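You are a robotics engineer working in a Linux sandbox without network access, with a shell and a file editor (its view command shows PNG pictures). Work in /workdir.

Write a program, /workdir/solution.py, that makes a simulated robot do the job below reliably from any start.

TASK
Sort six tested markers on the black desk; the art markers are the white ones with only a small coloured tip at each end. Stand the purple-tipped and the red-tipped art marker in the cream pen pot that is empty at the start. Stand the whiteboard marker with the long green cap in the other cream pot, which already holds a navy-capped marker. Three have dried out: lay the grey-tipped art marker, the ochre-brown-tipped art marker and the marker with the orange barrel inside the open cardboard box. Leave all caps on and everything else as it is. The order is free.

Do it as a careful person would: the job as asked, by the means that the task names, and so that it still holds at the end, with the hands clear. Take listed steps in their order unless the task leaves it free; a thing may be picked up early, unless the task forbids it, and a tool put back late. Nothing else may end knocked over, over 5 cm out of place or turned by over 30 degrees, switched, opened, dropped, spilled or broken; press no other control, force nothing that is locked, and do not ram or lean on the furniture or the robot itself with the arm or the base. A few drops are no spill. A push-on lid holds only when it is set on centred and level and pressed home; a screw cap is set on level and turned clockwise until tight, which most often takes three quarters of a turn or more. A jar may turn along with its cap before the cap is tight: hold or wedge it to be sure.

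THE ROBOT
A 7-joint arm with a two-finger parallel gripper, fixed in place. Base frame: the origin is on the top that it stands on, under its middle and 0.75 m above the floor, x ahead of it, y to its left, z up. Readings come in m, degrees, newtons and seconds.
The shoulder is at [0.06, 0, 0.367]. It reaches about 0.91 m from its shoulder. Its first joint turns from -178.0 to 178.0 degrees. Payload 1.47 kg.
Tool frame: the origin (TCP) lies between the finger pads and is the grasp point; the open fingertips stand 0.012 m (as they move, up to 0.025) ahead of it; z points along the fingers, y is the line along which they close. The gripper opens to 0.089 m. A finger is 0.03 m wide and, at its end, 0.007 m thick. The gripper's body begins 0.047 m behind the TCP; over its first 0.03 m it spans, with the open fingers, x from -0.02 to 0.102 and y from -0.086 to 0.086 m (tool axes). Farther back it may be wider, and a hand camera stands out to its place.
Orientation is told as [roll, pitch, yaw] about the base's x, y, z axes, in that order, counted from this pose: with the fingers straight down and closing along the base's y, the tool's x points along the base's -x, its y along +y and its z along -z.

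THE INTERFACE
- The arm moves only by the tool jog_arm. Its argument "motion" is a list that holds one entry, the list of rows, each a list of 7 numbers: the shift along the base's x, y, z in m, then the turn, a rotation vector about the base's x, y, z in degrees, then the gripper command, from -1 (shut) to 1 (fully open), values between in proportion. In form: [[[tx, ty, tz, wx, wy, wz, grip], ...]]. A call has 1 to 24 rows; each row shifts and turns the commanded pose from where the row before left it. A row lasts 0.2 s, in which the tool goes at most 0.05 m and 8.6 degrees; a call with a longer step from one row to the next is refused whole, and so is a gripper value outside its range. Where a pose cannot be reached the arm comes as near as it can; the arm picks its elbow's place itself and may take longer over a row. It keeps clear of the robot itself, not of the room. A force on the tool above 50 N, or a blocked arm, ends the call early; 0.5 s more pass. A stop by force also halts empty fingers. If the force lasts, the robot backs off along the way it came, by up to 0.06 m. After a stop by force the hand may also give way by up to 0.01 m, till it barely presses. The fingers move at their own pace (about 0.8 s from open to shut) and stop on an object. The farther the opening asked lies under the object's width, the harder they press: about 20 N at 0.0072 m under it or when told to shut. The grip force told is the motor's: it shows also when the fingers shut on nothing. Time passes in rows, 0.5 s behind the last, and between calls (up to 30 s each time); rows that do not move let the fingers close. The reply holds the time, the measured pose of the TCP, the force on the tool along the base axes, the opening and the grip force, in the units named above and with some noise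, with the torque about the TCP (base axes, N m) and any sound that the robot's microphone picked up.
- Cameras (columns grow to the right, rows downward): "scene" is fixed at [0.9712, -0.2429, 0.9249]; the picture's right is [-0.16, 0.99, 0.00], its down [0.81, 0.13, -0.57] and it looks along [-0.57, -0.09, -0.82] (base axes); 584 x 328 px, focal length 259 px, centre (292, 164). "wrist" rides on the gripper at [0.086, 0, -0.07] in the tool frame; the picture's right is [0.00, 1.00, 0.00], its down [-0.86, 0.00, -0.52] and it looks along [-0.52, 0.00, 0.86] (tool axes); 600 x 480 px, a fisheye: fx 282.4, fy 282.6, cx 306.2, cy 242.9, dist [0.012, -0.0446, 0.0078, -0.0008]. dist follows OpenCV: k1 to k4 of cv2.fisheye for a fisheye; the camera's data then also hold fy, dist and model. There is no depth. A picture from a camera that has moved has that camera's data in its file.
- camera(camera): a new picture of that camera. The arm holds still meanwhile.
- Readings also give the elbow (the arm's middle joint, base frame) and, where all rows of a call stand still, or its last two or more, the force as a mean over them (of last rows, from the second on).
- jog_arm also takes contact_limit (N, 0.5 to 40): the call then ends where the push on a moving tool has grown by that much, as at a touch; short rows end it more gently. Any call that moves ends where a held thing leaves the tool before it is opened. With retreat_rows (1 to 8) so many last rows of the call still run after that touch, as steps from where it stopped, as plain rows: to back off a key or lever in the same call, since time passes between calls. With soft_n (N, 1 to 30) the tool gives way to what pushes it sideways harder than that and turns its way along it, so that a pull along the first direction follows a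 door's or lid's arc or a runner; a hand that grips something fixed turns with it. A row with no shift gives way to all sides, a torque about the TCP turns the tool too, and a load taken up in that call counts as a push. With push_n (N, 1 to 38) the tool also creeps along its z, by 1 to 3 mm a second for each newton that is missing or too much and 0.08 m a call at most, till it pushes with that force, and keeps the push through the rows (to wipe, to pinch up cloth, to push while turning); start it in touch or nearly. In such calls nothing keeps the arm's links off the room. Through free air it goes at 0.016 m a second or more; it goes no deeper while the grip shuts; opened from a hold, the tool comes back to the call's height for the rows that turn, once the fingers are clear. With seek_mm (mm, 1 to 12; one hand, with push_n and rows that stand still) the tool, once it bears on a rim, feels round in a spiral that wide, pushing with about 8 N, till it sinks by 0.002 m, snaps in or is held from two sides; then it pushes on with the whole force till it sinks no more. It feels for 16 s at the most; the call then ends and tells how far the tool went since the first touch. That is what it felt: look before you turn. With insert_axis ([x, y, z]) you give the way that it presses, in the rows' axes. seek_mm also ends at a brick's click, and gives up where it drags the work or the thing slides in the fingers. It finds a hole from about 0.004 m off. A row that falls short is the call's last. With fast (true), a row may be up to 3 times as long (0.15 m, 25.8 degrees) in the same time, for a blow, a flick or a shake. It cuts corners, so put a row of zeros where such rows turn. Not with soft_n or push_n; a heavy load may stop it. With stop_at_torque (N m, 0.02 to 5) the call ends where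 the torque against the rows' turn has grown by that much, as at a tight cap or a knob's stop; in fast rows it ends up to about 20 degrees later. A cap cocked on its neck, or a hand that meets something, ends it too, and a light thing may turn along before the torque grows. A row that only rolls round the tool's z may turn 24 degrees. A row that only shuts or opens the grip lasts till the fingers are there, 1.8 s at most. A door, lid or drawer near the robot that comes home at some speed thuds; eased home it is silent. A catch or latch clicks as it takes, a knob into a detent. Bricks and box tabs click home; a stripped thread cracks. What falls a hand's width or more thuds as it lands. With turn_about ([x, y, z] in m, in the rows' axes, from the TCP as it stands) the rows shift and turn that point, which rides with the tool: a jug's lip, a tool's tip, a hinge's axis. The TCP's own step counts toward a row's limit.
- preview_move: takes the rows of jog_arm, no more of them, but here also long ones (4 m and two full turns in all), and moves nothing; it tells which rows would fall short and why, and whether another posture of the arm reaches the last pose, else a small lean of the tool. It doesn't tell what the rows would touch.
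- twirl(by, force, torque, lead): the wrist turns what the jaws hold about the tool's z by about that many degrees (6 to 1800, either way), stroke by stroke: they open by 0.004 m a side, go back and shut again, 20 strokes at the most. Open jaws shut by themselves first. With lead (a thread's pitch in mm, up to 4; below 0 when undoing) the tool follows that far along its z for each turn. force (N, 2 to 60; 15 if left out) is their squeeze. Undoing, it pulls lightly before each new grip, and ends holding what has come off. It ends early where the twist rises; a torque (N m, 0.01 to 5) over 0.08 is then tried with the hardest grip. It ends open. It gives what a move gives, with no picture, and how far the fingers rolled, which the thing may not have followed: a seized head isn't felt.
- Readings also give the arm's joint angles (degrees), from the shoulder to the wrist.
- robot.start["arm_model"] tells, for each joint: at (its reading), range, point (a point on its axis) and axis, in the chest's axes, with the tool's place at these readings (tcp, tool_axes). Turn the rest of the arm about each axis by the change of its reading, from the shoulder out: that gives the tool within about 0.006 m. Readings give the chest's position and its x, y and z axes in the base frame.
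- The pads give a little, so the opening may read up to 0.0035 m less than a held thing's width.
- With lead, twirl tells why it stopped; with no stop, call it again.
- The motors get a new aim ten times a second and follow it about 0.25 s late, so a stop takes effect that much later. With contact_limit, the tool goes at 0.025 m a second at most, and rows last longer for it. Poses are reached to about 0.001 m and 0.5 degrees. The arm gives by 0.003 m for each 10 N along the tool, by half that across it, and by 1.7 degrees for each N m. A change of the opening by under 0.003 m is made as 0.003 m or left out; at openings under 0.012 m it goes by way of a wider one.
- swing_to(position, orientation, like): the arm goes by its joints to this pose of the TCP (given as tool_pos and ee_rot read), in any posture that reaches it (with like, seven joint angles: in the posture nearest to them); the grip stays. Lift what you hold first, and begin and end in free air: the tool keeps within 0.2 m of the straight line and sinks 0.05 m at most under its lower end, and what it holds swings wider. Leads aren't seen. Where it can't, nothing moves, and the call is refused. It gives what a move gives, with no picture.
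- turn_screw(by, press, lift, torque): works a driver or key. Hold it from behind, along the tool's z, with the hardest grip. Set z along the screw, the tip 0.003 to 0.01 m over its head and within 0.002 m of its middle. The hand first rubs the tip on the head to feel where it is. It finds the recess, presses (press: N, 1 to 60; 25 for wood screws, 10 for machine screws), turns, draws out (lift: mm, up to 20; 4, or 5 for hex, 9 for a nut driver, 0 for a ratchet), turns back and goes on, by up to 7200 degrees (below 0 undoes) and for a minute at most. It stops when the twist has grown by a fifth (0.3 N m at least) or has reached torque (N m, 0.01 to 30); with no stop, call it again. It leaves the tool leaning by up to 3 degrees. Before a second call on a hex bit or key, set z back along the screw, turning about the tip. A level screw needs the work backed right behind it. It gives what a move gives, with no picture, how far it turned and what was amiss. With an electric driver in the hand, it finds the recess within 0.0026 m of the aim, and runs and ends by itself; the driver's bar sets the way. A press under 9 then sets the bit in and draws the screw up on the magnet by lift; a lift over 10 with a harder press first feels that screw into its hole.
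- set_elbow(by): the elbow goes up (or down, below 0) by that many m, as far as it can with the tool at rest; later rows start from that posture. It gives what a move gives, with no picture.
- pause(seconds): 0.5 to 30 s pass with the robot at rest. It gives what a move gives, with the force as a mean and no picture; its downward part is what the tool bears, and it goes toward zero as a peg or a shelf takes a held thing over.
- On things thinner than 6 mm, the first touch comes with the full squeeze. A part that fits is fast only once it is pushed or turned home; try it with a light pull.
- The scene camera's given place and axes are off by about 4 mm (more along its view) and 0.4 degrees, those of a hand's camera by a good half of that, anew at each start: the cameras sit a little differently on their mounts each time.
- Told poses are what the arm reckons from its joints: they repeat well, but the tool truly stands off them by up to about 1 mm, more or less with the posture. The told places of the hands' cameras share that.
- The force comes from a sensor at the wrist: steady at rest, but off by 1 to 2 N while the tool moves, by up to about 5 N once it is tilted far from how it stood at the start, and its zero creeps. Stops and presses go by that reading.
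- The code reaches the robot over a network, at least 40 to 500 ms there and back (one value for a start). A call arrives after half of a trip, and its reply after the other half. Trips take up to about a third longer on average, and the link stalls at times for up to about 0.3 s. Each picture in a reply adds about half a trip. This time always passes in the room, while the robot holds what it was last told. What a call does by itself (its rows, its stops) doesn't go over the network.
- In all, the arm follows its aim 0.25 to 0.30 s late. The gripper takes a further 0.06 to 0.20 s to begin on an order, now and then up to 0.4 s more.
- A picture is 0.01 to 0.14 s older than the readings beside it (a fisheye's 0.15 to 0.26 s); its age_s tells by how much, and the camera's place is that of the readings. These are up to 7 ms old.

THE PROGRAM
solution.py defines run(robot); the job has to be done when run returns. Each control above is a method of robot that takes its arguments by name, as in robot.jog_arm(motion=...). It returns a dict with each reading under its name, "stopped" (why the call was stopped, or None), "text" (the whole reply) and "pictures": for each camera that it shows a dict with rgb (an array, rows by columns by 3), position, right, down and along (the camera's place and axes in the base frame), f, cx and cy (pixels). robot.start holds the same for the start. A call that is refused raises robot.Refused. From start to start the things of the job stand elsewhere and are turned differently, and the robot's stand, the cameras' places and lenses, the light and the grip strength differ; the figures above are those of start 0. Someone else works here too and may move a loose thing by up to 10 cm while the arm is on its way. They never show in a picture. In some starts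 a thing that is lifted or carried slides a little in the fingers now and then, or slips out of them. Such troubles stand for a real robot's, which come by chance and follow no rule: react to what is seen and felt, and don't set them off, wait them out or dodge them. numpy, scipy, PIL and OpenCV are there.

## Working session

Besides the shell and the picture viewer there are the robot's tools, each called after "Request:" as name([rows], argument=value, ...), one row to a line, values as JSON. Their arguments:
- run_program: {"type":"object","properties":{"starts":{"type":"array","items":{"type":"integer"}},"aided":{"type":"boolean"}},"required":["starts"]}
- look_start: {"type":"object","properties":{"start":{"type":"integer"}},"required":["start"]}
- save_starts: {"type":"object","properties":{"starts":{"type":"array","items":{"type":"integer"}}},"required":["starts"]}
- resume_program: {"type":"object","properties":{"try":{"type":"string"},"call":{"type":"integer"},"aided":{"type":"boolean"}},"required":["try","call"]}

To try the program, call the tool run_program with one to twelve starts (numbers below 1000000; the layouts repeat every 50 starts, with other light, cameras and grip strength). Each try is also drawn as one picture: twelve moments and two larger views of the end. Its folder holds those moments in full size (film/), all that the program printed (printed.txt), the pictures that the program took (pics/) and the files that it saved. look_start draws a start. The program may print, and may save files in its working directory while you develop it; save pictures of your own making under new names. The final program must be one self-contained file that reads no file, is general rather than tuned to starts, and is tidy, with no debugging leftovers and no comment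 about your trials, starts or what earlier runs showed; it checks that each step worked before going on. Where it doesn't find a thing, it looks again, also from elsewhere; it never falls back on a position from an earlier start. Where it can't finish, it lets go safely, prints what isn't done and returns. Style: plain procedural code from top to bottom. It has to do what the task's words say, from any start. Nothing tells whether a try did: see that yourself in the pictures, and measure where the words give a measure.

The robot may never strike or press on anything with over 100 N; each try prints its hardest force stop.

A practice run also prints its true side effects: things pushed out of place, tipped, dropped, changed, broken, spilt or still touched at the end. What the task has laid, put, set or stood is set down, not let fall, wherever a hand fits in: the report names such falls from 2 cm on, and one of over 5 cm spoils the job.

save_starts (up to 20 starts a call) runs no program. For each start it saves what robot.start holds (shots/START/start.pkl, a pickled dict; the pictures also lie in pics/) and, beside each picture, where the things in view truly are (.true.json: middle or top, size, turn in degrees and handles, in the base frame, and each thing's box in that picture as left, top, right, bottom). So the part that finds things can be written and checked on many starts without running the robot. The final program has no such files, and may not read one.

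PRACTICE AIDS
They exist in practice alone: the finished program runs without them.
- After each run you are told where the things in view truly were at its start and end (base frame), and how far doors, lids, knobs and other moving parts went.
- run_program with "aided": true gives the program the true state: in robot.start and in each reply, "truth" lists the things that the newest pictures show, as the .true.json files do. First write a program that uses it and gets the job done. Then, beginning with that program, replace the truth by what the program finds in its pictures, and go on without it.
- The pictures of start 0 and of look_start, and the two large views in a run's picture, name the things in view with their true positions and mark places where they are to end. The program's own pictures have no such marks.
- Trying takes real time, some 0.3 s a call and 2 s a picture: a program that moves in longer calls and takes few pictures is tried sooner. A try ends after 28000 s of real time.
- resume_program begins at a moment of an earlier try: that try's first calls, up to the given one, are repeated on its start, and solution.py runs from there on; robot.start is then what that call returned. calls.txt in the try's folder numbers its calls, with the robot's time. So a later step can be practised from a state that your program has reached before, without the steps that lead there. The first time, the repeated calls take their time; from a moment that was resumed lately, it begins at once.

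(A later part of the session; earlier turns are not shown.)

```bash
cd /workdir && cat dev/parts/2_find* dev/parts/3_arm*
```

```text
# ---------------------------------------------------------------- finding things in a view

def places_showing(view, key, middle, span, height, share):
    """The points of a grid on the desk above which this map is strong enough."""
    grid = middle[:2] + np.mgrid[-span:span:0.008, -span:span:0.008].reshape(2, -1).T
    ring = vector(grid[:, 0], grid[:, 1], height)[:, None] + 0.022 * level(np.arange(6.0))
    return grid[np.concatenate([seen_mean(sample(view, key, part), 0.3) for part in np.array_split(ring, 4)]) > share]


def best_fits(score, poses, spans, count, apart):
    """The best few of these poses, each polished and with its score, the best first."""
    if not len(poses):
        return []
    scores = np.concatenate([score(part) for part in np.array_split(poses, len(poses) // 4000 + 1)])
    seeds = []
    for _ in range(count):
        near = norm(poses[:, :2] - poses[scores.argmax(), :2]) < apart
        seeds.extend(poses[near][np.argsort(-scores[near])[:8]])
        scores[near] = -1
    fits = []
    for pose, value in sorted(zip(*polish(score, np.array(seeds), spans)), key=lambda fit: -fit[1]):
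        if all(norm(pose[:2] - other[:2]) > apart for other, _ in fits):
            fits.append((pose, value))
    return fits


def pots_in(view, middle, span):
    places = places_showing(view, 'cream', middle, span, 0.1, 0.15)
    return best_fits(lambda trials: pot_score(view, trials), places, [0.01, 0.01], 5, 0.08)


def boxes_in(view, middle, span):
    places = places_showing(view, 'card', middle, span, 0.04, 0.1)
    poses = np.vstack([np.c_[places, np.full(len(places), yaw)] for yaw in np.arange(18) * np.pi / 18])
    return best_fits(lambda trials: box_score(view, trials), poses, [0.01, 0.01, 0.12], 3, 0.1)


def marker_in(view, name, middle, span, floor=0.0, pitches=(0.0,)):
    """The ends of the best match for a marker lying round about the middle, and its score."""
    bars = bars_in(view, MARKERS[name]['barrel'], middle, span, int(120 * span))
    if not len(bars):
        return None, 0.0

    def score(poses):
        return marker_score(view, name, lying(name, poses, floor)) - 0.3 * np.abs(poses[:, 4])

    shifts = np.arange(-0.06, 0.061, 0.003)
    seeds = np.array([[[x, y, yaw + half, shift, pitch] for shift in shifts]
                      for x, y, yaw in bars for half in (0, np.pi) for pitch in pitches])
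    scores = score(seeds.reshape(-1, 5)).reshape(len(seeds), -1)
    seeds = seeds[np.arange(len(seeds)), scores.argmax(1)][np.argsort(-scores.max(1))[:24]]
    poses, scores = polish(score, seeds, [0.003, 0.003, 0.06, 0.005, 0.0])
    ends = lying(name, poses, floor)
    scores = scores * tip_score(view, name, ends)
    return ends[scores.argmax()], scores.max()


def held_in(view, name, position, axes, expected):
    """Where a held marker is in the tool frame, allowing that it has slid and turned between the pads."""
    along = unit(expected[1] - expected[0])
    pivot = expected[0] + dot([0, 0, 0.018] - expected[0], along) * along

    def ends_for(changes):
        slide, turn, sink, aside = changes.T
        ends = expected - pivot + slide[:, None, None] * along
        ends = ends @ Rotation.from_rotvec(np.outer(turn, [0, -1, 0])).as_matrix()
        return ends + pivot + sink[:, None, None] * np.cross(along, [0, 1, 0]) + aside[:, None, None] * [0, 1, 0]

    def cost(changes):
        ends = carried(position, axes, ends_for(changes))
        return (0.08 * norm(changes / [0.03, 0.3, 0.006, 0.01])
                - marker_score(view, name, ends) - 0.3 * tip_score(view, name, ends))

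    bounds = np.array([0.04, 0.6, 0.005, 0.003])
    change, value = search(cost, -bounds, bounds, seeds=RANDOM.normal(size=(200, 4)) * bounds * [0.1, 0.1, 0.2, 0.5])
    return ends_for(change[None])[0] - [0, change[3], 0], -value


def cap_in_front(view, ends):
    """Whether black goes on beyond the front of a held orange barrel; None unless something paler lies behind it."""
    along = unit(ends[1] - ends[0]) * np.sign(dot(ends[0] - ends[1], view['down']))
    first, last = MARKERS['orange']['body']
    middle = (ends + turned_round('orange', ends)).mean(0) / 2
    stretch = middle + ((last - first) / 2 + np.linspace(0.016, 0.024, 5))[:, None] * along
    view = dict(view, behind=np.maximum(view['card'], ramp(view['light'], 0.3, 0.4)))
    on, left, right = seen_mean(sample(view, 'behind', stretch + np.reshape([0, -0.012, 0.012], (3, 1, 1)) * view['right']))
    if on > 0.6:
        return False
    return True if on < 0.25 and min(left, right) > 0.6 else None


def standing_in(view, name, pot):
    """The foot and the top of a marker that stands in a pot, upright or leaning on the rim, and its score."""
    lining = np.append(pot, 0.06) + 0.035 * level(np.arange(40.0))
    cream = max(np.median(np.nan_to_num(sample(view, 'yellow', lining))), 0.06)
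    view = dict(view, pale=ramp(view['yellow'], 0.95 * cream, 0.5 * cream) * ramp(view['light'], 0.08, 0.2))

    def ends_for(trials):
        foot = vector(*(pot + trials[:, :2]).T, POT_FLOOR + 0.002)
        return foot, foot + MARKERS[name]['length'] * unit(vector(*(trials[:, 2:] - trials[:, :2]).T, POT_HEIGHT))

    def cost(trials):
        through_wall = np.maximum(norm(trials[:, :2]) - 0.031, 0) + np.maximum(norm(trials[:, 2:]) - 0.037, 0)
        unsupported = np.minimum(norm(trials[:, 2:] - trials[:, :2]), np.abs(norm(trials[:, 2:]) - 0.034))
        return 30 * through_wall + 4 * unsupported - standing_score(view, name, *ends_for(trials))

    best, value = search(cost, np.full(4, -0.038), np.full(4, 0.038), count=1000)
    return np.vstack(ends_for(best[None])), -value


# ---------------------------------------------------------------- the arm and the room it needs

SHOULDER = np.array([0.06, 0.0, 0.367])
UPPER_ARM, FOREARM, HAND = np.array([[0.0525, 0, 0.293], [-0.0775, 0, 0.3425], [-0.076, 0, 0.2468]])
LOWEST_JOINTS, HIGHEST_JOINTS = np.radians([[-175, -116, -175, 0, -175, -80, -175], [175, 118, 175, 176, 175, 125, 175]])
CAMERA_PLACE, CAMERA_PITCH = np.array([0.086, 0.0, -0.07]), np.radians(31)
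WIDE_OPEN, PICK_OPENING, FINGER_REACH, FINGER_HALF, FINGER_THICK = 0.089, 0.032, 0.025, 0.015, 0.007

# Balls that cover a finger (behind its tip, off its face, radius) and the hand (x, y, z, radius).
FINGER_BALLS = np.array([[0.0035, 0.0035, 0.0035], [0.009, 0.0035, 0.0035], [0.017, 0.007, 0.007], [0.027, 0.007, 0.007],
                         [0.037, 0.007, 0.007], [0.050, 0.013, 0.009], [0.061, 0.024, 0.010], [0.072, 0.040, 0.013]])
HAND_BALLS = np.array([[0, y, z, r] for y in (-0.028, 0, 0.028) for z, r in ((-0.073, 0.033), (-0.10, 0.038), (-0.135, 0.042))]
                      + [[0.093, 0, -0.082, 0.029], [0.062, 0, -0.108, 0.018], [-0.043, 0, -0.102, 0.030],
                         [0, 0, -0.18, 0.05], [0, 0, -0.225, 0.056], [0, 0, -0.27, 0.056]])


def chain_of(joints):
    """The elbow, the wrist, the TCP and the tool's axes for each set of joint angles."""
    upper = Rotation.from_euler('ZYZ', joints[:, :3])
    fore = upper * Rotation.from_euler('Y', joints[:, 3:4])
    hand = fore * Rotation.from_euler('ZY', joints[:, 4:6])
    elbow = SHOULDER + upper.apply(UPPER_ARM)
    wrist = elbow + fore.apply(FOREARM)
    return elbow, wrist, wrist + hand.apply(HAND), (hand * Rotation.from_euler('Z', joints[:, 6:] + np.pi)).as_matrix()


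def angle_about(axis, start, end):
    return np.arctan2(dot(axis, np.cross(start, end)), dot(start, end))


def joints_for(position, axes):
    """The easiest elbow-up posture for each tool pose, and how strained it is."""
    fingers = axes[:, None, :, 2]
    flange = position[:, None] - HAND[2] * fingers
    sides = frame(fingers, SHOULDER - flange)
    swivel = np.radians([0, 3, -3, 7, -7, 12, -12, 20, -20, 32, -32, 48, -48, 70, -70, 95, -95, 125, -125, 160, -160, 180])
    offset = np.cos(swivel)[:, None] * sides[..., 1] + np.sin(swivel)[:, None] * sides[..., 2]
    wrist_axis, span = np.cross(fingers, offset), flange - HAND[0] * offset - SHOULDER
    upper, fore, stretch = norm(UPPER_ARM), norm(FOREARM), norm(span)
    lift = np.arccos(np.clip((upper ** 2 + stretch ** 2 - fore ** 2) / (2 * upper * stretch), -1, 1))
    dip = np.arccos(np.clip((fore ** 2 + stretch ** 2 - upper ** 2) / (2 * fore * stretch), -1, 1))
    upper_angle = (lift + np.arctan(UPPER_ARM[0] / UPPER_ARM[2]))[..., None]
    fore_angle = (dip - np.arctan(FOREARM[0] / FOREARM[2]))[..., None]
    line, toward, aside = np.moveaxis(frame(unit(span), wrist_axis), -1, 0)
    lean = -(dot(line, wrist_axis) / dot(toward, wrist_axis))[..., None] / np.tan(fore_angle)
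    under = np.clip(lean, -1, 1) * toward - np.sqrt(np.maximum(1 - lean ** 2, 0)) * aside * np.sign(aside[..., 2:])
    upper_axis = np.cos(upper_angle) * line - np.sin(upper_angle) * under
    fore_axis = np.cos(fore_angle) * line + np.sin(fore_angle) * under
    elbow_axis = np.cross(line, under)
    shoulder_axis = unit(np.cross(UP, upper_axis))
    shoulder_axis *= np.sign(dot(shoulder_axis, elbow_axis))[..., None]
    joints = np.stack([angle_about(UP, np.array([0.0, 1.0, 0.0]), shoulder_axis),
                       angle_about(shoulder_axis, UP, upper_axis),
                       angle_about(upper_axis, shoulder_axis, elbow_axis),
                       (upper_angle + fore_angle)[..., 0],
                       angle_about(fore_axis, elbow_axis, wrist_axis),
                       angle_about(wrist_axis, fore_axis, fingers),
                       angle_about(fingers, -wrist_axis, axes[:, None, :, 1])], -1)
    elbow = SHOULDER + upper * (np.cos(lift)[..., None] * line - np.sin(lift)[..., None] * under)
    strain = (shortfall(upper + fore + 0.002 - stretch, 0.012) + shortfall(1 - np.abs(lean[..., 0]), 0.05)
              + shortfall(np.minimum(joints - LOWEST_JOINTS, HIGHEST_JOINTS - joints), 0.3).sum(-1)
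              + shortfall(elbow[..., 0] - 0.03, 0.04) + 0.5 * (1 + under[..., 2])
              + 0.15 * (joints[..., 2] ** 2 + joints[..., 4] ** 2))
    best = np.arange(len(joints)), strain.argmin(1)
    return joints[best], strain[best]


def arm_balls(joints, opening):
    """Centres and radii of balls that cover the fingers, the hand and the forearm."""
    elbow, wrist, position, axes = chain_of(joints)
    behind, off, radius = FINGER_BALLS.T
    fingers = [np.c_[x * (FINGER_HALF - radius), y * (opening / 2 + off), FINGER_REACH - behind, radius]
               for x in (-1, 0, 1) for y in (-1, 1)]
    balls = np.vstack(fingers + [HAND_BALLS])
    forearm = wrist[:, None] + np.linspace(0, 1, 5)[:, None] * (elbow - wrist)[:, None]
    return np.hstack([carried(position, axes, balls[:, :3]), forearm]), np.append(balls[:, 3], np.full(5, 0.065))


def marker_balls(name, ends):
    radius = MARKERS[name]['radius']
    stations = np.linspace(radius, MARKERS[name]['length'] - radius, 13)[:, None]
    return ends[..., :1, :] + stations * unit(ends[..., 1:, :] - ends[..., :1, :]), radius


def outside(*excesses):
    """The signed distance from a solid, from how far a point lies beyond each of its bounds."""
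    return np.sqrt(sum(np.maximum(e, 0) ** 2 for e in excesses)) + np.minimum(np.max(excesses, 0), 0)


def distance_to(name, place, points):
    """How far points are from the walls of a pot or of the box, or from a marker."""
    if name in POTS:
        wall = np.interp(points[..., 2], [0, POT_HEIGHT], [POT_FOOT_RADIUS, POT_TOP_RADIUS])
        return outside(np.abs(norm(points[..., :2] - place) - wall) - 0.002, points[..., 2] - POT_HEIGHT)
    if name == 'box':
        local = np.abs((points - [*place[:2], 0]) @ frame(level(place[2]), UP))[..., ::2] - BOX_HALF + BOX_WALL / 2
        return outside(np.abs(outside(local[..., 0], local[..., 1])) - BOX_WALL / 2, points[..., 2] - BOX_HEIGHT)
    along = unit(place[1] - place[0])
    stations = np.clip(dot(points - place[0], along), 0.004, MARKERS[name]['length'] - 0.004)
    return norm(points - place[0] - stations[..., None] * along) - MARKERS[name]['radius']


def room_for(world, centres, radii, ignore=None):
    """The least gap between each trial's balls and the robot's stand or the things on the desk."""
    x, y, z = np.moveaxis(centres, -1, 0)
    gaps = np.minimum(outside(np.abs(x) - 0.145, np.abs(y - 0.04) - 0.175, z - 0.105), np.hypot(x + 0.085, y - 0.16) - 0.035)
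    low = z - radii < 0.22
    for name, place in world.items():
        near = low & (norm(centres[..., :2] - middle_of(place)[:2]) - radii < 0.16)
        if name != ignore and near.any():
            gaps[near] = np.minimum(gaps[near], distance_to(name, place, centres[near]))
    return (gaps - radii).min(-1)


def middle_of(place):
    """The point on the desk under the middle of a thing."""
    return np.append(np.atleast_2d(place)[:, :2].mean(0), 0.0)


def crowding(job, centres, radii, margin, floor=0.0, ignore=None):
    """A cost for an arm that comes too near to things, the desk, its own column or the unseen room."""
    heights = centres[..., 2] - radii
    fingers = radii < 0.015
    column = outside(norm(centres[:, :-4, :2] - SHOULDER[:2]) - 0.075, centres[:, :-4, 2] - 0.45) - radii[:-4]
    beyond = (centres[:, ~fingers, :2] @ job['fence'][:, :2].T + job['fence'][:, 2]).max(-1) + radii[~fingers]
    return (shortfall(room_for(job['world'], centres, radii, ignore), margin)
            + shortfall(heights[:, fingers].min(1) - floor + 0.002, margin / 2)
            + shortfall(heights[:, ~fingers].min(1) - 0.015, 0.02)
            + shortfall(column.min(1), 0.03) + shortfall(0.24 - beyond.max(1), 0.05))


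def fence_round(points):
    """The edges of the area that these points span. The arm keeps close to it, away from walls."""
    corners = np.array(points)[:, None, :2] + 0.001 * level(np.arange(8) * np.pi / 4)[:, :2]
    normals = level(np.arange(16) * np.pi / 8)[:, :2]
    return np.c_[normals, -(corners.reshape(-1, 2) @ normals.T).max(0)]
```

```bash
cd /workdir && cat dev/parts/4_plan* dev/parts/5_move*
```

```text
# ---------------------------------------------------------------- choosing poses

FEASIBLE = 14.0
PICK_LIFT, TRAVEL_MARGIN, CLOSE_MARGIN = 0.11, 0.04, 0.008


def present_joints(job):
    return np.radians(job['reading']['joint angles'])


def travel_cost(job, joints):
    """The cost of passing through these postures with what the hand holds."""
    cost = crowding(job, *arm_balls(joints, job['opening']), TRAVEL_MARGIN, 0.05, job['held'])
    if job['held']:
        centres, radius = marker_balls(job['held'], carried(*chain_of(joints)[2:], job['in hand']))
        room = np.minimum(room_for(job['world'], centres, radius, job['held']), centres[..., 2].min(1) - 0.03)
        cost += shortfall(room, TRAVEL_MARGIN)
    return cost


def stroke_cost(job, position, axes, lift, opening, floor, ignore):
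    """The cost of coming straight down to a tool pose from `lift` above it."""
    (joints, strain), (top_joints, top_strain) = joints_for(position, axes), joints_for(position + lift, axes)
    centres, radii = arm_balls(joints, opening)
    crowded = [crowding(job, centres + share * lift[..., None, :], radii, CLOSE_MARGIN, floor, ignore)
               for share in (0, 0.15, 0.5, 1)]
    return np.maximum(strain, top_strain) + np.max(crowded, 0) + shortfall(3 - np.abs(joints - top_joints)[:, 3:].max(1), 1.5)


def grip_pose(name, ends, grips):
    """Tool poses for grips (tilt along the marker, distance from its second end, roll about it).

    The first end points to the camera's side, and the fingertips stop just short of the surface.
    """
    tilt, station, roll = (grips[:, k:k + 1] for k in range(3))
    along, above, aside = frame(unit(ends[0] - ends[1]), UP).T
    above = np.cos(roll) * above + np.sin(roll) * aside
    fingers, camera_side = np.sin(tilt) * along - np.cos(tilt) * above, np.cos(tilt) * along + np.sin(tilt) * above
    depth = MARKERS[name]['radius'] - 0.0012 - (PICK_OPENING / 2 + FINGER_THICK) * np.tan(np.abs(roll))
    corner = -0.011 * np.clip(tilt / 0.35, -1, 1)
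    reach = FINGER_REACH - (depth - (FINGER_HALF - np.abs(corner)) * np.sin(np.abs(tilt))) / np.cos(tilt)
    position = ends[1] + station * along - corner * camera_side - reach * fingers
    return position, np.stack([camera_side, np.cross(fingers, camera_side), fingers], -1)


def grip_bounds(name, goal):
    length = MARKERS[name]['length']
    if goal in POTS:
        return [0.45, 0.016, -0.13], [0.95, 0.034, 0.13]
    return [-0.35, 0.3 * length, -0.13], [0.8, 0.7 * length, 0.13]


def grip_cost(job, name, goal, ends, grips):
    position, axes = grip_pose(name, ends, grips)
    tilt, station = (0.7, 0.025) if goal in POTS else (0.1, MARKERS[name]['length'] / 2)
    liking = ((grips - [tilt, station, 0]) / [0.5, 0.03, 0.07]) ** 2
    return liking.sum(1) + stroke_cost(job, position, axes, PICK_LIFT * UP, PICK_OPENING, 0.0, name)


def rest_bounds(goal, half):
    """Bounds for the settings of `rest_pose`, with the hand's heading in one half of the circle."""
    if goal in POTS:
        return [-0.028, -0.028, half - 1.7, 0, -0.028, -0.028], [0.028, 0.028, half + 1.7, 0.03, 0.028, 0.028]
    if goal == 'box':
        return [-0.002, -0.04, half - 0.04, 0, -0.8], [0.002, 0.04, half + 0.04, 0.04, 0.8]
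    return [-0.06, -0.06, half - 1.7, 0, -0.3], [0.06, 0.06, half + 1.7, 0.02, 0.3]


def rest_pose(job, name, goal, in_hand, settings):
    """The tool pose that holds a marker at its goal, and the lift that leads down to it.

    Settings are two offsets from the goal's middle, a heading, the gap left under the marker, and
    either its offsets at a pot's rim or the hand's roll about a lying marker.
    """
    heading, gap = settings[:, 2], settings[:, 3:4]
    if goal in POTS:
        in_hand = np.where((norm(in_hand[:, 0]) > norm(in_hand[:, 1]))[:, None, None], in_hand, in_hand[:, ::-1])
        along = unit(vector(*(settings[:, 4:] - settings[:, :2]).T, POT_HEIGHT))
        first = vector(*(job['world'][goal] + settings[:, :2]).T, POT_FLOOR + 0.001) + gap * along
        across, lift = level(heading), (0.18 - gap) * along
    else:
        x, y, yaw = job['world']['box'] if goal == 'box' else job['picked at'][name]
        along, roll = level(yaw + heading), settings[:, 4:]
        middle = [x, y, floor_of(goal) + MARKERS[name]['radius']] + settings[:, :1] * level(yaw) + settings[:, 1:2] * level(yaw + np.pi / 2)
        first = middle + gap * UP - along * MARKERS[name]['length'] / 2
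        across = np.cross(UP, along) * np.sign(in_hand[:, 0, :1] - in_hand[:, 1, :1])
        across, lift = np.cos(roll) * across + np.sin(roll) * UP, (0.10 - gap) * UP
    axes = frame(along, across) @ np.swapaxes(frame(unit(in_hand[:, 1] - in_hand[:, 0]), np.array([0.0, 1.0, 0.0])), 1, 2)
    return first - np.einsum('nij,nj->ni', axes, in_hand[:, 0]), axes, lift


def floor_of(goal):
    return BOX_FLOOR if goal == 'box' else 0.0


def release_opening(name):
    return 2 * MARKERS[name]['radius'] + 0.006


def rest_cost(job, name, goal, in_hand, settings):
    position, axes, lift = rest_pose(job, name, goal, in_hand, settings)
    centres, radius = marker_balls(name, carried(position, axes, in_hand))
    room = np.min([room_for(job['world'], centres + share * lift[:, None], radius, name) for share in (0, 0.2, 0.45)], 0)
    cost = (stroke_cost(job, position, axes, lift, release_opening(name), floor_of(goal), name)
            + (settings[:, 3] / 0.011) ** 2)
    more_to_come = sum(GOALS[other] == goal and other not in job['inside'] for other in GOALS) > 1
    if goal in POTS:
        return cost + shortfall(room, 0.014) + (norm(settings[:, 4:] - settings[:, :2]) / 0.05) ** 2
    if goal == 'box':
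        return cost + shortfall(room, 0.008) + (settings[:, 4] / 0.6) ** 2 + more_to_come * (0.04 - np.abs(settings[:, 1])) / 0.015
    return cost + shortfall(room, 0.025) + (norm(settings[:, :2]) / 0.04) ** 2


def plan_rest(job, name, goal):
    """The best settings to put the held marker down at a goal, and their cost."""
    in_hand = job['in hand'][None]
    return min((search(lambda settings: rest_cost(job, name, goal, in_hand, settings), *rest_bounds(goal, half))
                for half in (0, np.pi)), key=lambda plan: plan[1])


def plan_grip(job, name, goal):
    """The grip that best serves both picking a marker up and putting it at its goal.

    Returns which way round the marker is taken (1 or -1), the grip and the cost.
    """
    plans = []
    for way, half in ((1, 0), (1, np.pi), (-1, 0), (-1, np.pi)):
        ends = job['world'][name][::way]

        def cost(trials):
            position, axes = grip_pose(name, ends, trials[:, :3])
            in_hand = (ends - position[:, None]) @ axes
            return grip_cost(job, name, goal, ends, trials[:, :3]) + rest_cost(job, name, goal, in_hand, trials[:, 3:])

        best, total = search(cost, *np.hstack([grip_bounds(name, goal), rest_bounds(goal, half)]), count=200)
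        plans.append((way, best[:3], total + 1.5 * (name == 'green' and way < 0)))
    return min(plans, key=lambda plan: plan[2])


def rake_pose(name, ends, tilt, pull):
    """Tool poses that lean out over a marker with the fingertips on its far side, drawn in by `pull`."""
    outward = unit(np.cross(ends[1] - ends[0], UP))
    outward *= np.sign(dot(outward, ends.mean(0) - SHOULDER))
    tilt, pull = np.reshape(tilt, (-1, 1)), np.reshape(pull, (-1, 1))
    fingers, camera_side = np.sin(tilt) * outward - np.cos(tilt) * UP, np.cos(tilt) * outward + np.sin(tilt) * UP
    beyond = MARKERS[name]['radius'] / np.cos(tilt) + 0.005 * np.tan(tilt) - pull
    edge = middle_of(ends) + beyond * outward + 0.002 * UP
    position = edge + FINGER_HALF * camera_side - FINGER_REACH * fingers
    return position, np.stack([camera_side, np.cross(fingers, camera_side), fingers], -1), outward


def plan_rake(job, name):
    """The tilt, the gap behind the marker and the pull that bring it within easy reach, and the cost."""
    ends = job['world'][name]

    def cost(trials):
        tilt, gap, pull = trials.T
        position, axes, outward = rake_pose(name, ends, tilt, -gap)
        drawn = ends - pull[:, None, None] * outward
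        room = np.min([room_for(job['world'], *marker_balls(name, ends + share * (drawn - ends)), name)
                       for share in (0.25, 0.5, 0.75, 1)], 0)
        too_far = np.maximum(norm(drawn.mean(1)[:, :2] - SHOULDER[:2]) - 0.68, 0)
        return (0.3 * stroke_cost(job, position, axes, 0.06 * UP - 0.01 * outward, PICK_OPENING, 0.0, name) + tilt ** 2
                + shortfall(gap + 0.004, 0.012) + shortfall(room, 0.02) + (too_far / 0.04) ** 2 + pull)

    return search(cost, [0.1, 0.0, 0.03], [1.0, 0.008, 0.18], count=200)


def plan_look(job, target, distance, slant, like):
    """A tool pose whose camera sees the target from about that far and slant, in a posture near `like`."""
    raised = 0.36 if job['held'] else 0.2

    def pose(trials):
        sight, pitch = unit(vector(trials[:, 0], trials[:, 1], -1.0)), CAMERA_PITCH - trials[:, 3]
        ray = vector(-np.sin(pitch), 0.0, np.cos(pitch))
        axes = frame(sight, level(trials[:, 2])) @ np.swapaxes(frame(ray, np.array([0.0, 1.0, 0.0])), 1, 2)
        return target - trials[:, 4:] * sight - axes @ CAMERA_PLACE, axes

    def cost(trials):
        joints, strain = joints_for(*pose(trials))
        liking = ((trials[:, [0, 1, 3, 4]] - [*slant[:2], raised, distance]) / [0.2, 0.2, 0.15, 0.2 * distance]) ** 2
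        return strain + travel_cost(job, joints) + liking.sum(1) + 0.2 * ((joints - like) ** 2).sum(1)

    best, _ = search(cost, [-1.2, -1.2, -4, 0, 0.7 * distance], [1.2, 1.2, 4, 0.45, 1.6 * distance], count=200)
    return [part[0] for part in pose(best[None])]


def plan_path(job, goal):
    """Postures that lead to a goal posture through free air: straight there, or with a detour."""
    start = present_joints(job)

    def path(detours, count):
        shares = np.linspace(0, 1, count)[:, None]
        return np.clip(start + shares * (goal - start) + np.sqrt(np.sin(np.pi * shares).clip(0)) * detours[:, None],
                       LOWEST_JOINTS, HIGHEST_JOINTS)

    def cost(detours):
        postures = path(detours, 20)
        return travel_cost(job, postures.reshape(-1, 7)).reshape(len(postures), -1).mean(1) + 0.5 * norm(detours)

    detour = np.zeros(7)
    if cost(detour[None])[0] > 0.05:
        detour, _ = search(cost, np.full(7, -0.6), np.full(7, 0.6), count=50, seeds=RANDOM.normal(size=(20, 7)) * np.linspace(0, 0.2, 20)[:, None])
    return path(detour[None], 200)[0]


# ---------------------------------------------------------------- moving and looking

def tool_pose(job):
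    axes = Rotation.from_euler('xyz', job['reading']['ee_rot'], degrees=True).as_matrix() * [-1, 1, -1]
    return np.array(job['reading']['tool_pos']), axes


def has_reached(job, position, axes):
    here, now = tool_pose(job)
    return norm(position - here) < 0.004 and np.abs(axes - now).max() < 0.04


def grip_command(job):
    return -1.0 if job['held'] else 2 * job['opening'] / WIDE_OPEN - 1


def rows_through(job, positions, axes):
    """The rows that take the tool from where it is through these poses."""
    here, now = tool_pose(job)
    turns = Rotation.from_matrix(axes @ np.swapaxes(np.concatenate([now[None], axes[:-1]]), 1, 2))
    shifts = np.diff(positions, axis=0, prepend=here[None])
    return np.c_[shifts, turns.as_rotvec(degrees=True), np.full(len(shifts), grip_command(job))].tolist()


def keeps_grip(job):
    """False if the held marker has just left the fingers. It is then taken to lie under the hand."""
    name = job['held']
    if not name or abs(job['reading']['gripper_width'] - 2 * MARKERS[name]['radius'] + 0.001) < 0.004:
        return True
    job['world'][name] = job['world'][name] + middle_of(carried(*tool_pose(job), job['in hand'])) - middle_of(job['world'][name])
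    job['held'], job['opening'] = None, max(job['reading']['gripper_width'], PICK_OPENING)
    return False


def jog(job, rows, **options):
    """Run these rows. True unless they were stopped or the held marker was lost."""
    job['reading'] = job['robot'].jog_arm(motion=[rows], **options)
    return keeps_grip(job) and not job['reading']['stopped']


def move(job, position, axes, **options):
    """Take the tool straight to a nearby pose. True if it got there."""
    whole = np.array(rows_through(job, position[None], axes[None])[0])
    count = int(np.clip(np.ceil(max(norm(whole[:3]) / (0.005 if options else 0.025), norm(whole[3:6]) / 5)), 2, 24))
    row = np.append(whole[:6] / count, whole[6]).tolist()
    return jog(job, [row] * count, **options) and has_reached(job, position, axes)


def lift(job, shift):
    position, axes = tool_pose(job)
    return move(job, position + shift, axes)


def open_to(job, opening):
    job['held'], job['opening'] = None, opening
    if abs(job['reading']['gripper_width'] - opening) > 0.003:
        jog(job, [[0, 0, 0, 0, 0, 0, grip_command(job)]])


def shut_on(job, name):
    """Shut the fingers on a marker. True if they stop at its width."""
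    position, axes = tool_pose(job)
    job['in hand'] = (job['world'][name] - position) @ axes * [1, 0, 1]
    job['held'], job['opening'] = name, 2 * MARKERS[name]['radius']
    jog(job, [[0, 0, 0, 0, 0, 0, grip_command(job)]])
    return bool(job['held'])


def swing(job, position, axes, joints):
    """Let the arm find its own way to a pose, in a posture near these joint angles."""
    orientation = Rotation.from_matrix(axes * [-1, 1, -1]).as_euler('xyz', degrees=True)
    try:
        job['reading'] = job['robot'].swing_to(position=position.tolist(), orientation=orientation.tolist(),
                                               like=np.degrees(joints).tolist())
    except job['robot'].Refused:
        pass


def travel(job, position, axes):
    """Take the tool through free air to a pose. True if it got there."""
    goal = joints_for(position[None], axes[None])[0][0]
    _, _, positions, turned = chain_of(plan_path(job, goal))
    steps = np.abs(rows_through(job, positions, turned))
    progress = np.cumsum(np.maximum(norm(steps[:, :3]) / 0.035, norm(steps[:, 3:6]) / 7))
    stops = np.searchsorted(progress, np.linspace(0, progress[-1], int(progress[-1]) + 2)[1:])
    positions, turned = positions[stops], turned[stops]
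    coarse = slice((len(stops) - 1) % 3, None, 3)
    if 'fall short' not in job['robot'].preview_move(motion=[rows_through(job, positions[coarse], turned[coarse])[:24]])['text']:
        for part in np.array_split(np.arange(len(stops)), (len(stops) + 23) // 24):
            if not jog(job, rows_through(job, positions[part], turned[part])):
                return False
            if norm(tool_pose(job)[0] - positions[part[-1]]) > 0.01:
                break
    if not has_reached(job, position, axes) or np.abs(present_joints(job) - goal).max() > 0.9:
        swing(job, position, axes, goal)
    return keeps_grip(job) and has_reached(job, position, axes)


def picture_of(job, camera):
    job['reading'] = job['robot'].pause(seconds=0.5)
    keeps_grip(job)
    return job['robot'].camera(camera=camera)['pictures'][camera]


def view_past_hand(job, picture):
    """A view of a wrist picture that leaves out what the fingers and a held marker hide."""
    centres, radii = arm_balls(present_joints(job)[None], job['reading']['gripper_width'])
    balls = [(centre, radius) for centre, radius in zip(centres[0], radii) if radius < 0.015]
    if job['held']:
        balls += [(centre, 0.009) for centre in np.linspace(*carried(*tool_pose(job), job['in hand']), 30)]
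    return make_view(picture, job['white'], balls)


def look_at(job, target, distance, attempt=0, like=None):
    """A wrist picture of a target, from another side on each further attempt."""
    if not job['held']:
        open_to(job, WIDE_OPEN)
    slant = 0.35 * min(attempt, 1) * level(2.4 * attempt)
    travel(job, *plan_look(job, target, distance, slant, present_joints(job) if like is None else like))
    return picture_of(job, 'wrist')
```

```bash
cd /workdir && cat dev/parts/6_know* dev/parts/7_job*
```

```text
# ---------------------------------------------------------------- keeping track of things

def contents_of(job, goal):
    return [name for name in job['inside'] if job['inside'][name] == goal]


def update_fence(job):
    job['fence'] = fence_round([SHOULDER] + [middle_of(place) for place in job['world'].values()])


def containers_in(job, view, goal, middle, span):
    """Fits of a pot or of the box, the best first, leaving out the other pot."""
    if goal == 'box':
        return boxes_in(view, middle, span)
    others = [job['world'][pot] for pot in POTS if pot != goal and pot in job['world']]
    return [(place, score) for place, score in pots_in(view, middle, span) if all(norm(place - other) > 0.085 for other in others)]


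def note_container(job, view, goal, span=0.14):
    """Find a pot or the box near where it was last seen. What is in it moves along."""
    world = job['world']
    places = [place for place, score in containers_in(job, view, goal, world[goal], span) if score > 0.44]
    if not places:
        return False
    place = min(places, key=lambda place: norm(place[:2] - world[goal][:2]))
    if goal == 'box':
        place[2] -= np.pi * np.round((place[2] - world[goal][2]) / np.pi)
    for name in contents_of(job, goal):
        world[name] = world[name] + middle_of(place) - middle_of(world[goal])
    world[goal] = place
    update_fence(job)
    return True


def note_marker(job, view, name, middle, span, least):
    """Find a marker that lies round about the middle, with at least this score."""
    ends, score = marker_in(view, name, middle, span)
    if score < least:
        return False
    if name != 'green' and name in job['world'] and dot(*np.diff([ends, job['world'][name]], axis=1)[:, 0]) < 0:
        ends = turned_round(name, ends)
    job['world'][name] = ends
    update_fence(job)
    return True


def note_held(job, picture):
    """Measure how the held marker sits in the fingers. Returns how far an end is from where it was thought to be."""
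    ends, score = held_in(make_view(picture, job['white']), job['held'], *tool_pose(job), job['in hand'])
    if score < 0.4:
        return 0.0
    change, job['in hand'] = norm(ends - job['in hand']).max(), ends
    return change


def note_cap(job, picture):
    """Tell at which end the held orange marker has its black cap, which hardly shows against the desk."""
    in_front = cap_in_front(make_view(picture, job['white']), carried(*tool_pose(job), job['in hand']))
    if in_front is not None and in_front != (job['in hand'][1, 0] > job['in hand'][0, 0]):
        job['in hand'] = turned_round('orange', job['in hand'])
    return in_front is not None


def note_inside(job, view, name, goal):
    """True if a marker is seen standing in this pot, or lying flat inside the box."""
    place = job['world'][goal]
    if goal in POTS:
        ends, score = standing_in(view, name, place)
        inside = score > 0.55
    else:
        ends, score = marker_in(view, name, place, 0.1, BOX_FLOOR, (0.0, -0.3, 0.3))
        inside = score > 0.42 and is_in_box(place, ends) and ends[:, 2].max() < 0.03
        if score > 0.42 and is_in_box(place, ends.mean(0)):
            job['world'][name] = ends
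    if inside:
        job['world'][name], job['inside'][name] = ends, goal
    return inside


def is_in_box(box, points):
    return bool((np.abs((points - middle_of(box)) @ frame(level(box[2]), UP))[..., ::2] < BOX_HALF + 0.002).all())


def look_into(job, goal, attempt, like=None):
    """A picture of a pot or the box from above, in which it has been found; else None."""
    target = middle_of(job['world'][goal]) + (0.1 if goal in POTS else 0.02) * UP
    picture = look_at(job, target, 0.3 if job['held'] else 0.24, attempt, like)
    if job['held']:
        note_held(job, picture)
    view = view_past_hand(job, picture)
    if not note_container(job, view, goal):
        return None
    for name in contents_of(job, goal):
        note_inside(job, view, name, goal)
    return picture


def check_inside(job, name, goal):
    """Look into a pot or the box, from a second side if need be. True if the marker is in it."""
    for attempt in range(2):
        before = middle_of(job['world'][goal])
        picture = look_into(job, goal, attempt)
        if picture and norm(middle_of(job['world'][goal]) - before) > 0.03:
            picture = look_into(job, goal, attempt)
        if picture and note_inside(job, view_past_hand(job, picture), name, goal):
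            return True
    return False


def guess_containers(job, goals, refuted):
    """Place these containers where the scene camera or the wrist camera now shows them best."""
    scene, wrist = picture_of(job, 'scene'), picture_of(job, 'wrist')
    views = make_view(scene, white_of(scene)), view_past_hand(job, wrist)
    for goal in goals:
        job['world'].pop(goal, None)
    for goal in goals:
        fits = [(place, score) for view in views for place, score in containers_in(job, view, goal, SHOULDER, 1.0)
                if score > 0.35 and all(norm(middle_of(place) - wrong) > 0.05 for wrong in refuted)]
        if fits:
            job['world'][goal] = max(fits, key=lambda fit: fit[1])[0]
    update_fence(job)


def find_containers(job):
    """Find the box and the two pots, each confirmed from above, and tell which pot holds the navy marker."""
    world, unsure, refuted, navy = job['world'], ['box', *POTS], [], {}
    guess_containers(job, unsure, refuted)
    for setback in range(6):
        for goal in [goal for goal in unsure if goal in world]:
            picture = look_into(job, goal, 0) or look_into(job, goal, 1)
            if not picture:
                refuted.append(middle_of(world[goal]))
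                continue
            unsure.remove(goal)
            if goal in POTS:
                navy[goal] = standing_in(view_past_hand(job, picture), 'navy', world[goal])
        if not unsure:
            break
        look_at(job, middle_of(SHOULDER) + 0.45 * level(0.7 * (setback % 3 - 1)), 0.45, setback)
        guess_containers(job, unsure, refuted)
    if unsure:
        return False
    if navy['empty pot'][1] > navy['navy pot'][1]:
        world['empty pot'], world['navy pot'] = world['navy pot'], world['empty pot']
    world['navy'], score = max(navy.values(), key=lambda fit: fit[1])
    job['inside']['navy'] = 'navy pot'
    return score > 0.55 or check_inside(job, 'navy', 'navy pot')


def find_markers(job, names, places):
    """Look at one place after the other until these markers are found. Any other that shows well is noted too."""
    for attempt, place in enumerate(places):
        view = view_past_hand(job, look_at(job, place, 0.36, attempt))
        for name in GOALS:
            least = max(0.62 - 0.06 * attempt, 0.42) if name in names else 0.7
            if name not in job['inside'] and note_marker(job, view, name, place, 0.3, least):
                names = [other for other in names if other != name]
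        if not names:
            return True
    return False


# ---------------------------------------------------------------- the steps of the job

def hover_over(job, name, position, axes):
    """Go to a pose above a marker and see it from there. True if it still lies as it did."""
    before = job['world'][name]
    open_to(job, PICK_OPENING)
    if not travel(job, position, axes):
        return False
    view = view_past_hand(job, picture_of(job, 'wrist'))
    least = max(0.62 - 0.07 * job['setbacks'][name], 0.42)
    return note_marker(job, view, name, middle_of(before), 0.1, least) and norm(job['world'][name] - before).max() < 0.015


def rake_in(job, name):
    """Draw a marker that is too far off for a grip toward the robot with the fingertips. True if it was tried."""
    (tilt, gap, pull), cost = plan_rake(job, name)
    (position,), (axes,), outward = rake_pose(name, job['world'][name], tilt, -gap)
    if cost > FEASIBLE or not hover_over(job, name, position + 0.04 * UP - 0.1 * axes[:, 2], axes):
        return False
    ends = job['world'][name]
    for share, drawn, height in ((1, -gap, 0.035), (1, -gap, 0), (0.7, 0.03, 0), (0.45, 0.015 + pull / 2, 0), (0.2, pull, 0)):
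        (position,), (axes,), _ = rake_pose(name, ends, share * tilt, drawn)
        move(job, position + height * UP, axes, contact_limit=12 if drawn > 0 else 4)
        if job['reading']['stopped'] and drawn > 0:
            break
    lift(job, 0.12 * UP)
    job['world'][name] = ends - pull * outward
    return True


def pick_up(job, name, way, grip):
    """Take a marker with this grip and lift it. True if it is in the fingers."""
    (position,), (axes,) = grip_pose(name, job['world'][name][::way], grip[None])
    if not hover_over(job, name, position + PICK_LIFT * UP, axes):
        return False
    ends = job['world'][name]
    (position,), (axes,) = grip_pose(name, ends[::way], grip[None])
    if move(job, position + 0.04 * UP, axes):
        move(job, position, axes, contact_limit=4)
    if has_reached(job, position, axes) and shut_on(job, name):
        job['picked at'].setdefault(name, np.append(middle_of(ends)[:2], np.arctan2(*(ends[1] - ends[0])[1::-1])))
    else:
        open_to(job, job['opening'])
    move(job, position + PICK_LIFT * UP, axes)
    return bool(job['held'])


def resting_pose(job, goal, settings):
    return [part[0] for part in rest_pose(job, job['held'], goal, job['in hand'][None], settings[None])]


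def still_in_line(job, goal, settings, planned, span):
    """Look at the held marker and at its goal once more. True if the planned pose needs little correction."""
    picture = picture_of(job, 'wrist')
    if not job['held']:
        return False
    note_held(job, picture)
    if span and goal != 'desk' and not note_container(job, view_past_hand(job, picture), goal, span):
        return False
    position, axes, _ = resting_pose(job, goal, settings)
    return norm(position - planned[0]) < 0.02 and np.abs(axes - planned[1]).max() < 0.15


def lower_onto(job, goal, settings):
    """Bring the held marker down to a goal in checked stages and let go. True if it was let go there."""
    name = job['held']
    planned = position, axes, rise = resting_pose(job, goal, settings)
    if not travel(job, position + rise, axes) or not still_in_line(job, goal, settings, planned, 0):
        return False
    position, axes, rise = resting_pose(job, goal, settings)
    ready = move(job, position + 0.68 * rise, axes, contact_limit=3) and still_in_line(job, goal, settings, planned, 0.03)
    if ready:
        position, axes, rise = resting_pose(job, goal, settings)
        if move(job, position + 0.64 * rise, axes, contact_limit=3):
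            move(job, position, axes, contact_limit=3)
        ready = bool(job['held']) and norm(tool_pose(job)[0] - position) < 0.018
    if ready and goal not in POTS:
        ready = still_in_line(job, goal, settings, (position, axes), 0)
    if ready:
        job['world'][name] = carried(*tool_pose(job), job['in hand'])
        open_to(job, release_opening(name))
    move(job, position + rise, axes)
    return ready


def put_down(job, goal):
    """Set the held marker down in a pot or in the box. True if it was let go there."""
    name = job['held']
    settings, cap_known = plan_rest(job, name, goal)[0], name != 'orange'
    for attempt in range(5):
        if not job['held']:
            break
        position, axes, rise = resting_pose(job, goal, settings)
        picture = look_into(job, goal, attempt, joints_for((position + rise)[None], axes[None])[0][0])
        if not picture or not job['held']:
            continue
        cap_known = cap_known or note_cap(job, picture) or attempt > 2
        settings, cost = plan_rest(job, name, goal)
        if cost > FEASIBLE + 6:
            break
        if cap_known and lower_onto(job, goal, settings):
            return True
    return False


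def put_back(job):
    """Lay the held marker down where it was first taken from, or failing that on what is under the hand."""
    for _ in range(3):
        if job['held']:
            lower_onto(job, 'desk', plan_rest(job, job['held'], 'desk')[0])
    if job['held']:
        position, axes = tool_pose(job)
        move(job, position * [1, 1, 0], axes, contact_limit=3)
        open_to(job, PICK_OPENING)
        move(job, position, axes)


def find_again(job, name):
    """Search for a marker round where it was last, then in its container, then all over the desk."""
    goal, place = GOALS[name], middle_of(job['world'][name])
    if find_markers(job, [name], [place] * 2):
        if goal == 'box' and is_in_box(job['world']['box'], job['world'][name].mean(0)):
            check_inside(job, name, goal)
    elif not check_inside(job, name, goal):
        find_markers(job, [name], survey_places(job))


def survey_places(job):
    pot, box = middle_of(job['world']['empty pot']), middle_of(job['world']['box'])
    return [pot + share * (box - pot) for share in (0.4, 0.15, 0.6, 0.3, 0.85)]


def sort_marker(job, name):
    """One step toward a marker's goal, after which it is found there or looked for afresh. True if it was a step forward."""
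    goal, reach = GOALS[name], norm(middle_of(job['world'][name])[:2] - SHOULDER[:2])
    way, grip, cost = plan_grip(job, name, goal)
    raked = cost > FEASIBLE and reach > 0.7 and rake_in(job, name)
    if not raked and cost < FEASIBLE + 10 * job['setbacks'][name] and pick_up(job, name, way, grip):
        if put_down(job, goal) and check_inside(job, name, goal):
            return True
        put_back(job)
    find_again(job, name)
    return norm(middle_of(job['world'][name])[:2] - SHOULDER[:2]) < reach - 0.02 and raked


def run(robot):
    job = {'robot': robot, 'reading': robot.start, 'white': white_of(robot.start['pictures']['wrist']),
           'world': {}, 'inside': {}, 'picked at': {}, 'setbacks': dict.fromkeys(GOALS, 0), 'held': None, 'opening': WIDE_OPEN}
    world, setbacks = job['world'], job['setbacks']
    if find_containers(job):
        find_markers(job, GOALS, survey_places(job))
    while waiting := [name for name in GOALS if name in world and name not in job['inside'] and setbacks[name] < 5]:
        name = min(waiting, key=lambda name: (setbacks[name] // 2, name != 'orange', norm(middle_of(world[name]) - SHOULDER)))
        if not sort_marker(job, name):
            setbacks[name] += 1
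    for name in GOALS:
        if job['inside'].get(name) != GOALS[name]:
            print(f'Not done: the {name} marker is not in the {GOALS[name]}.')
```

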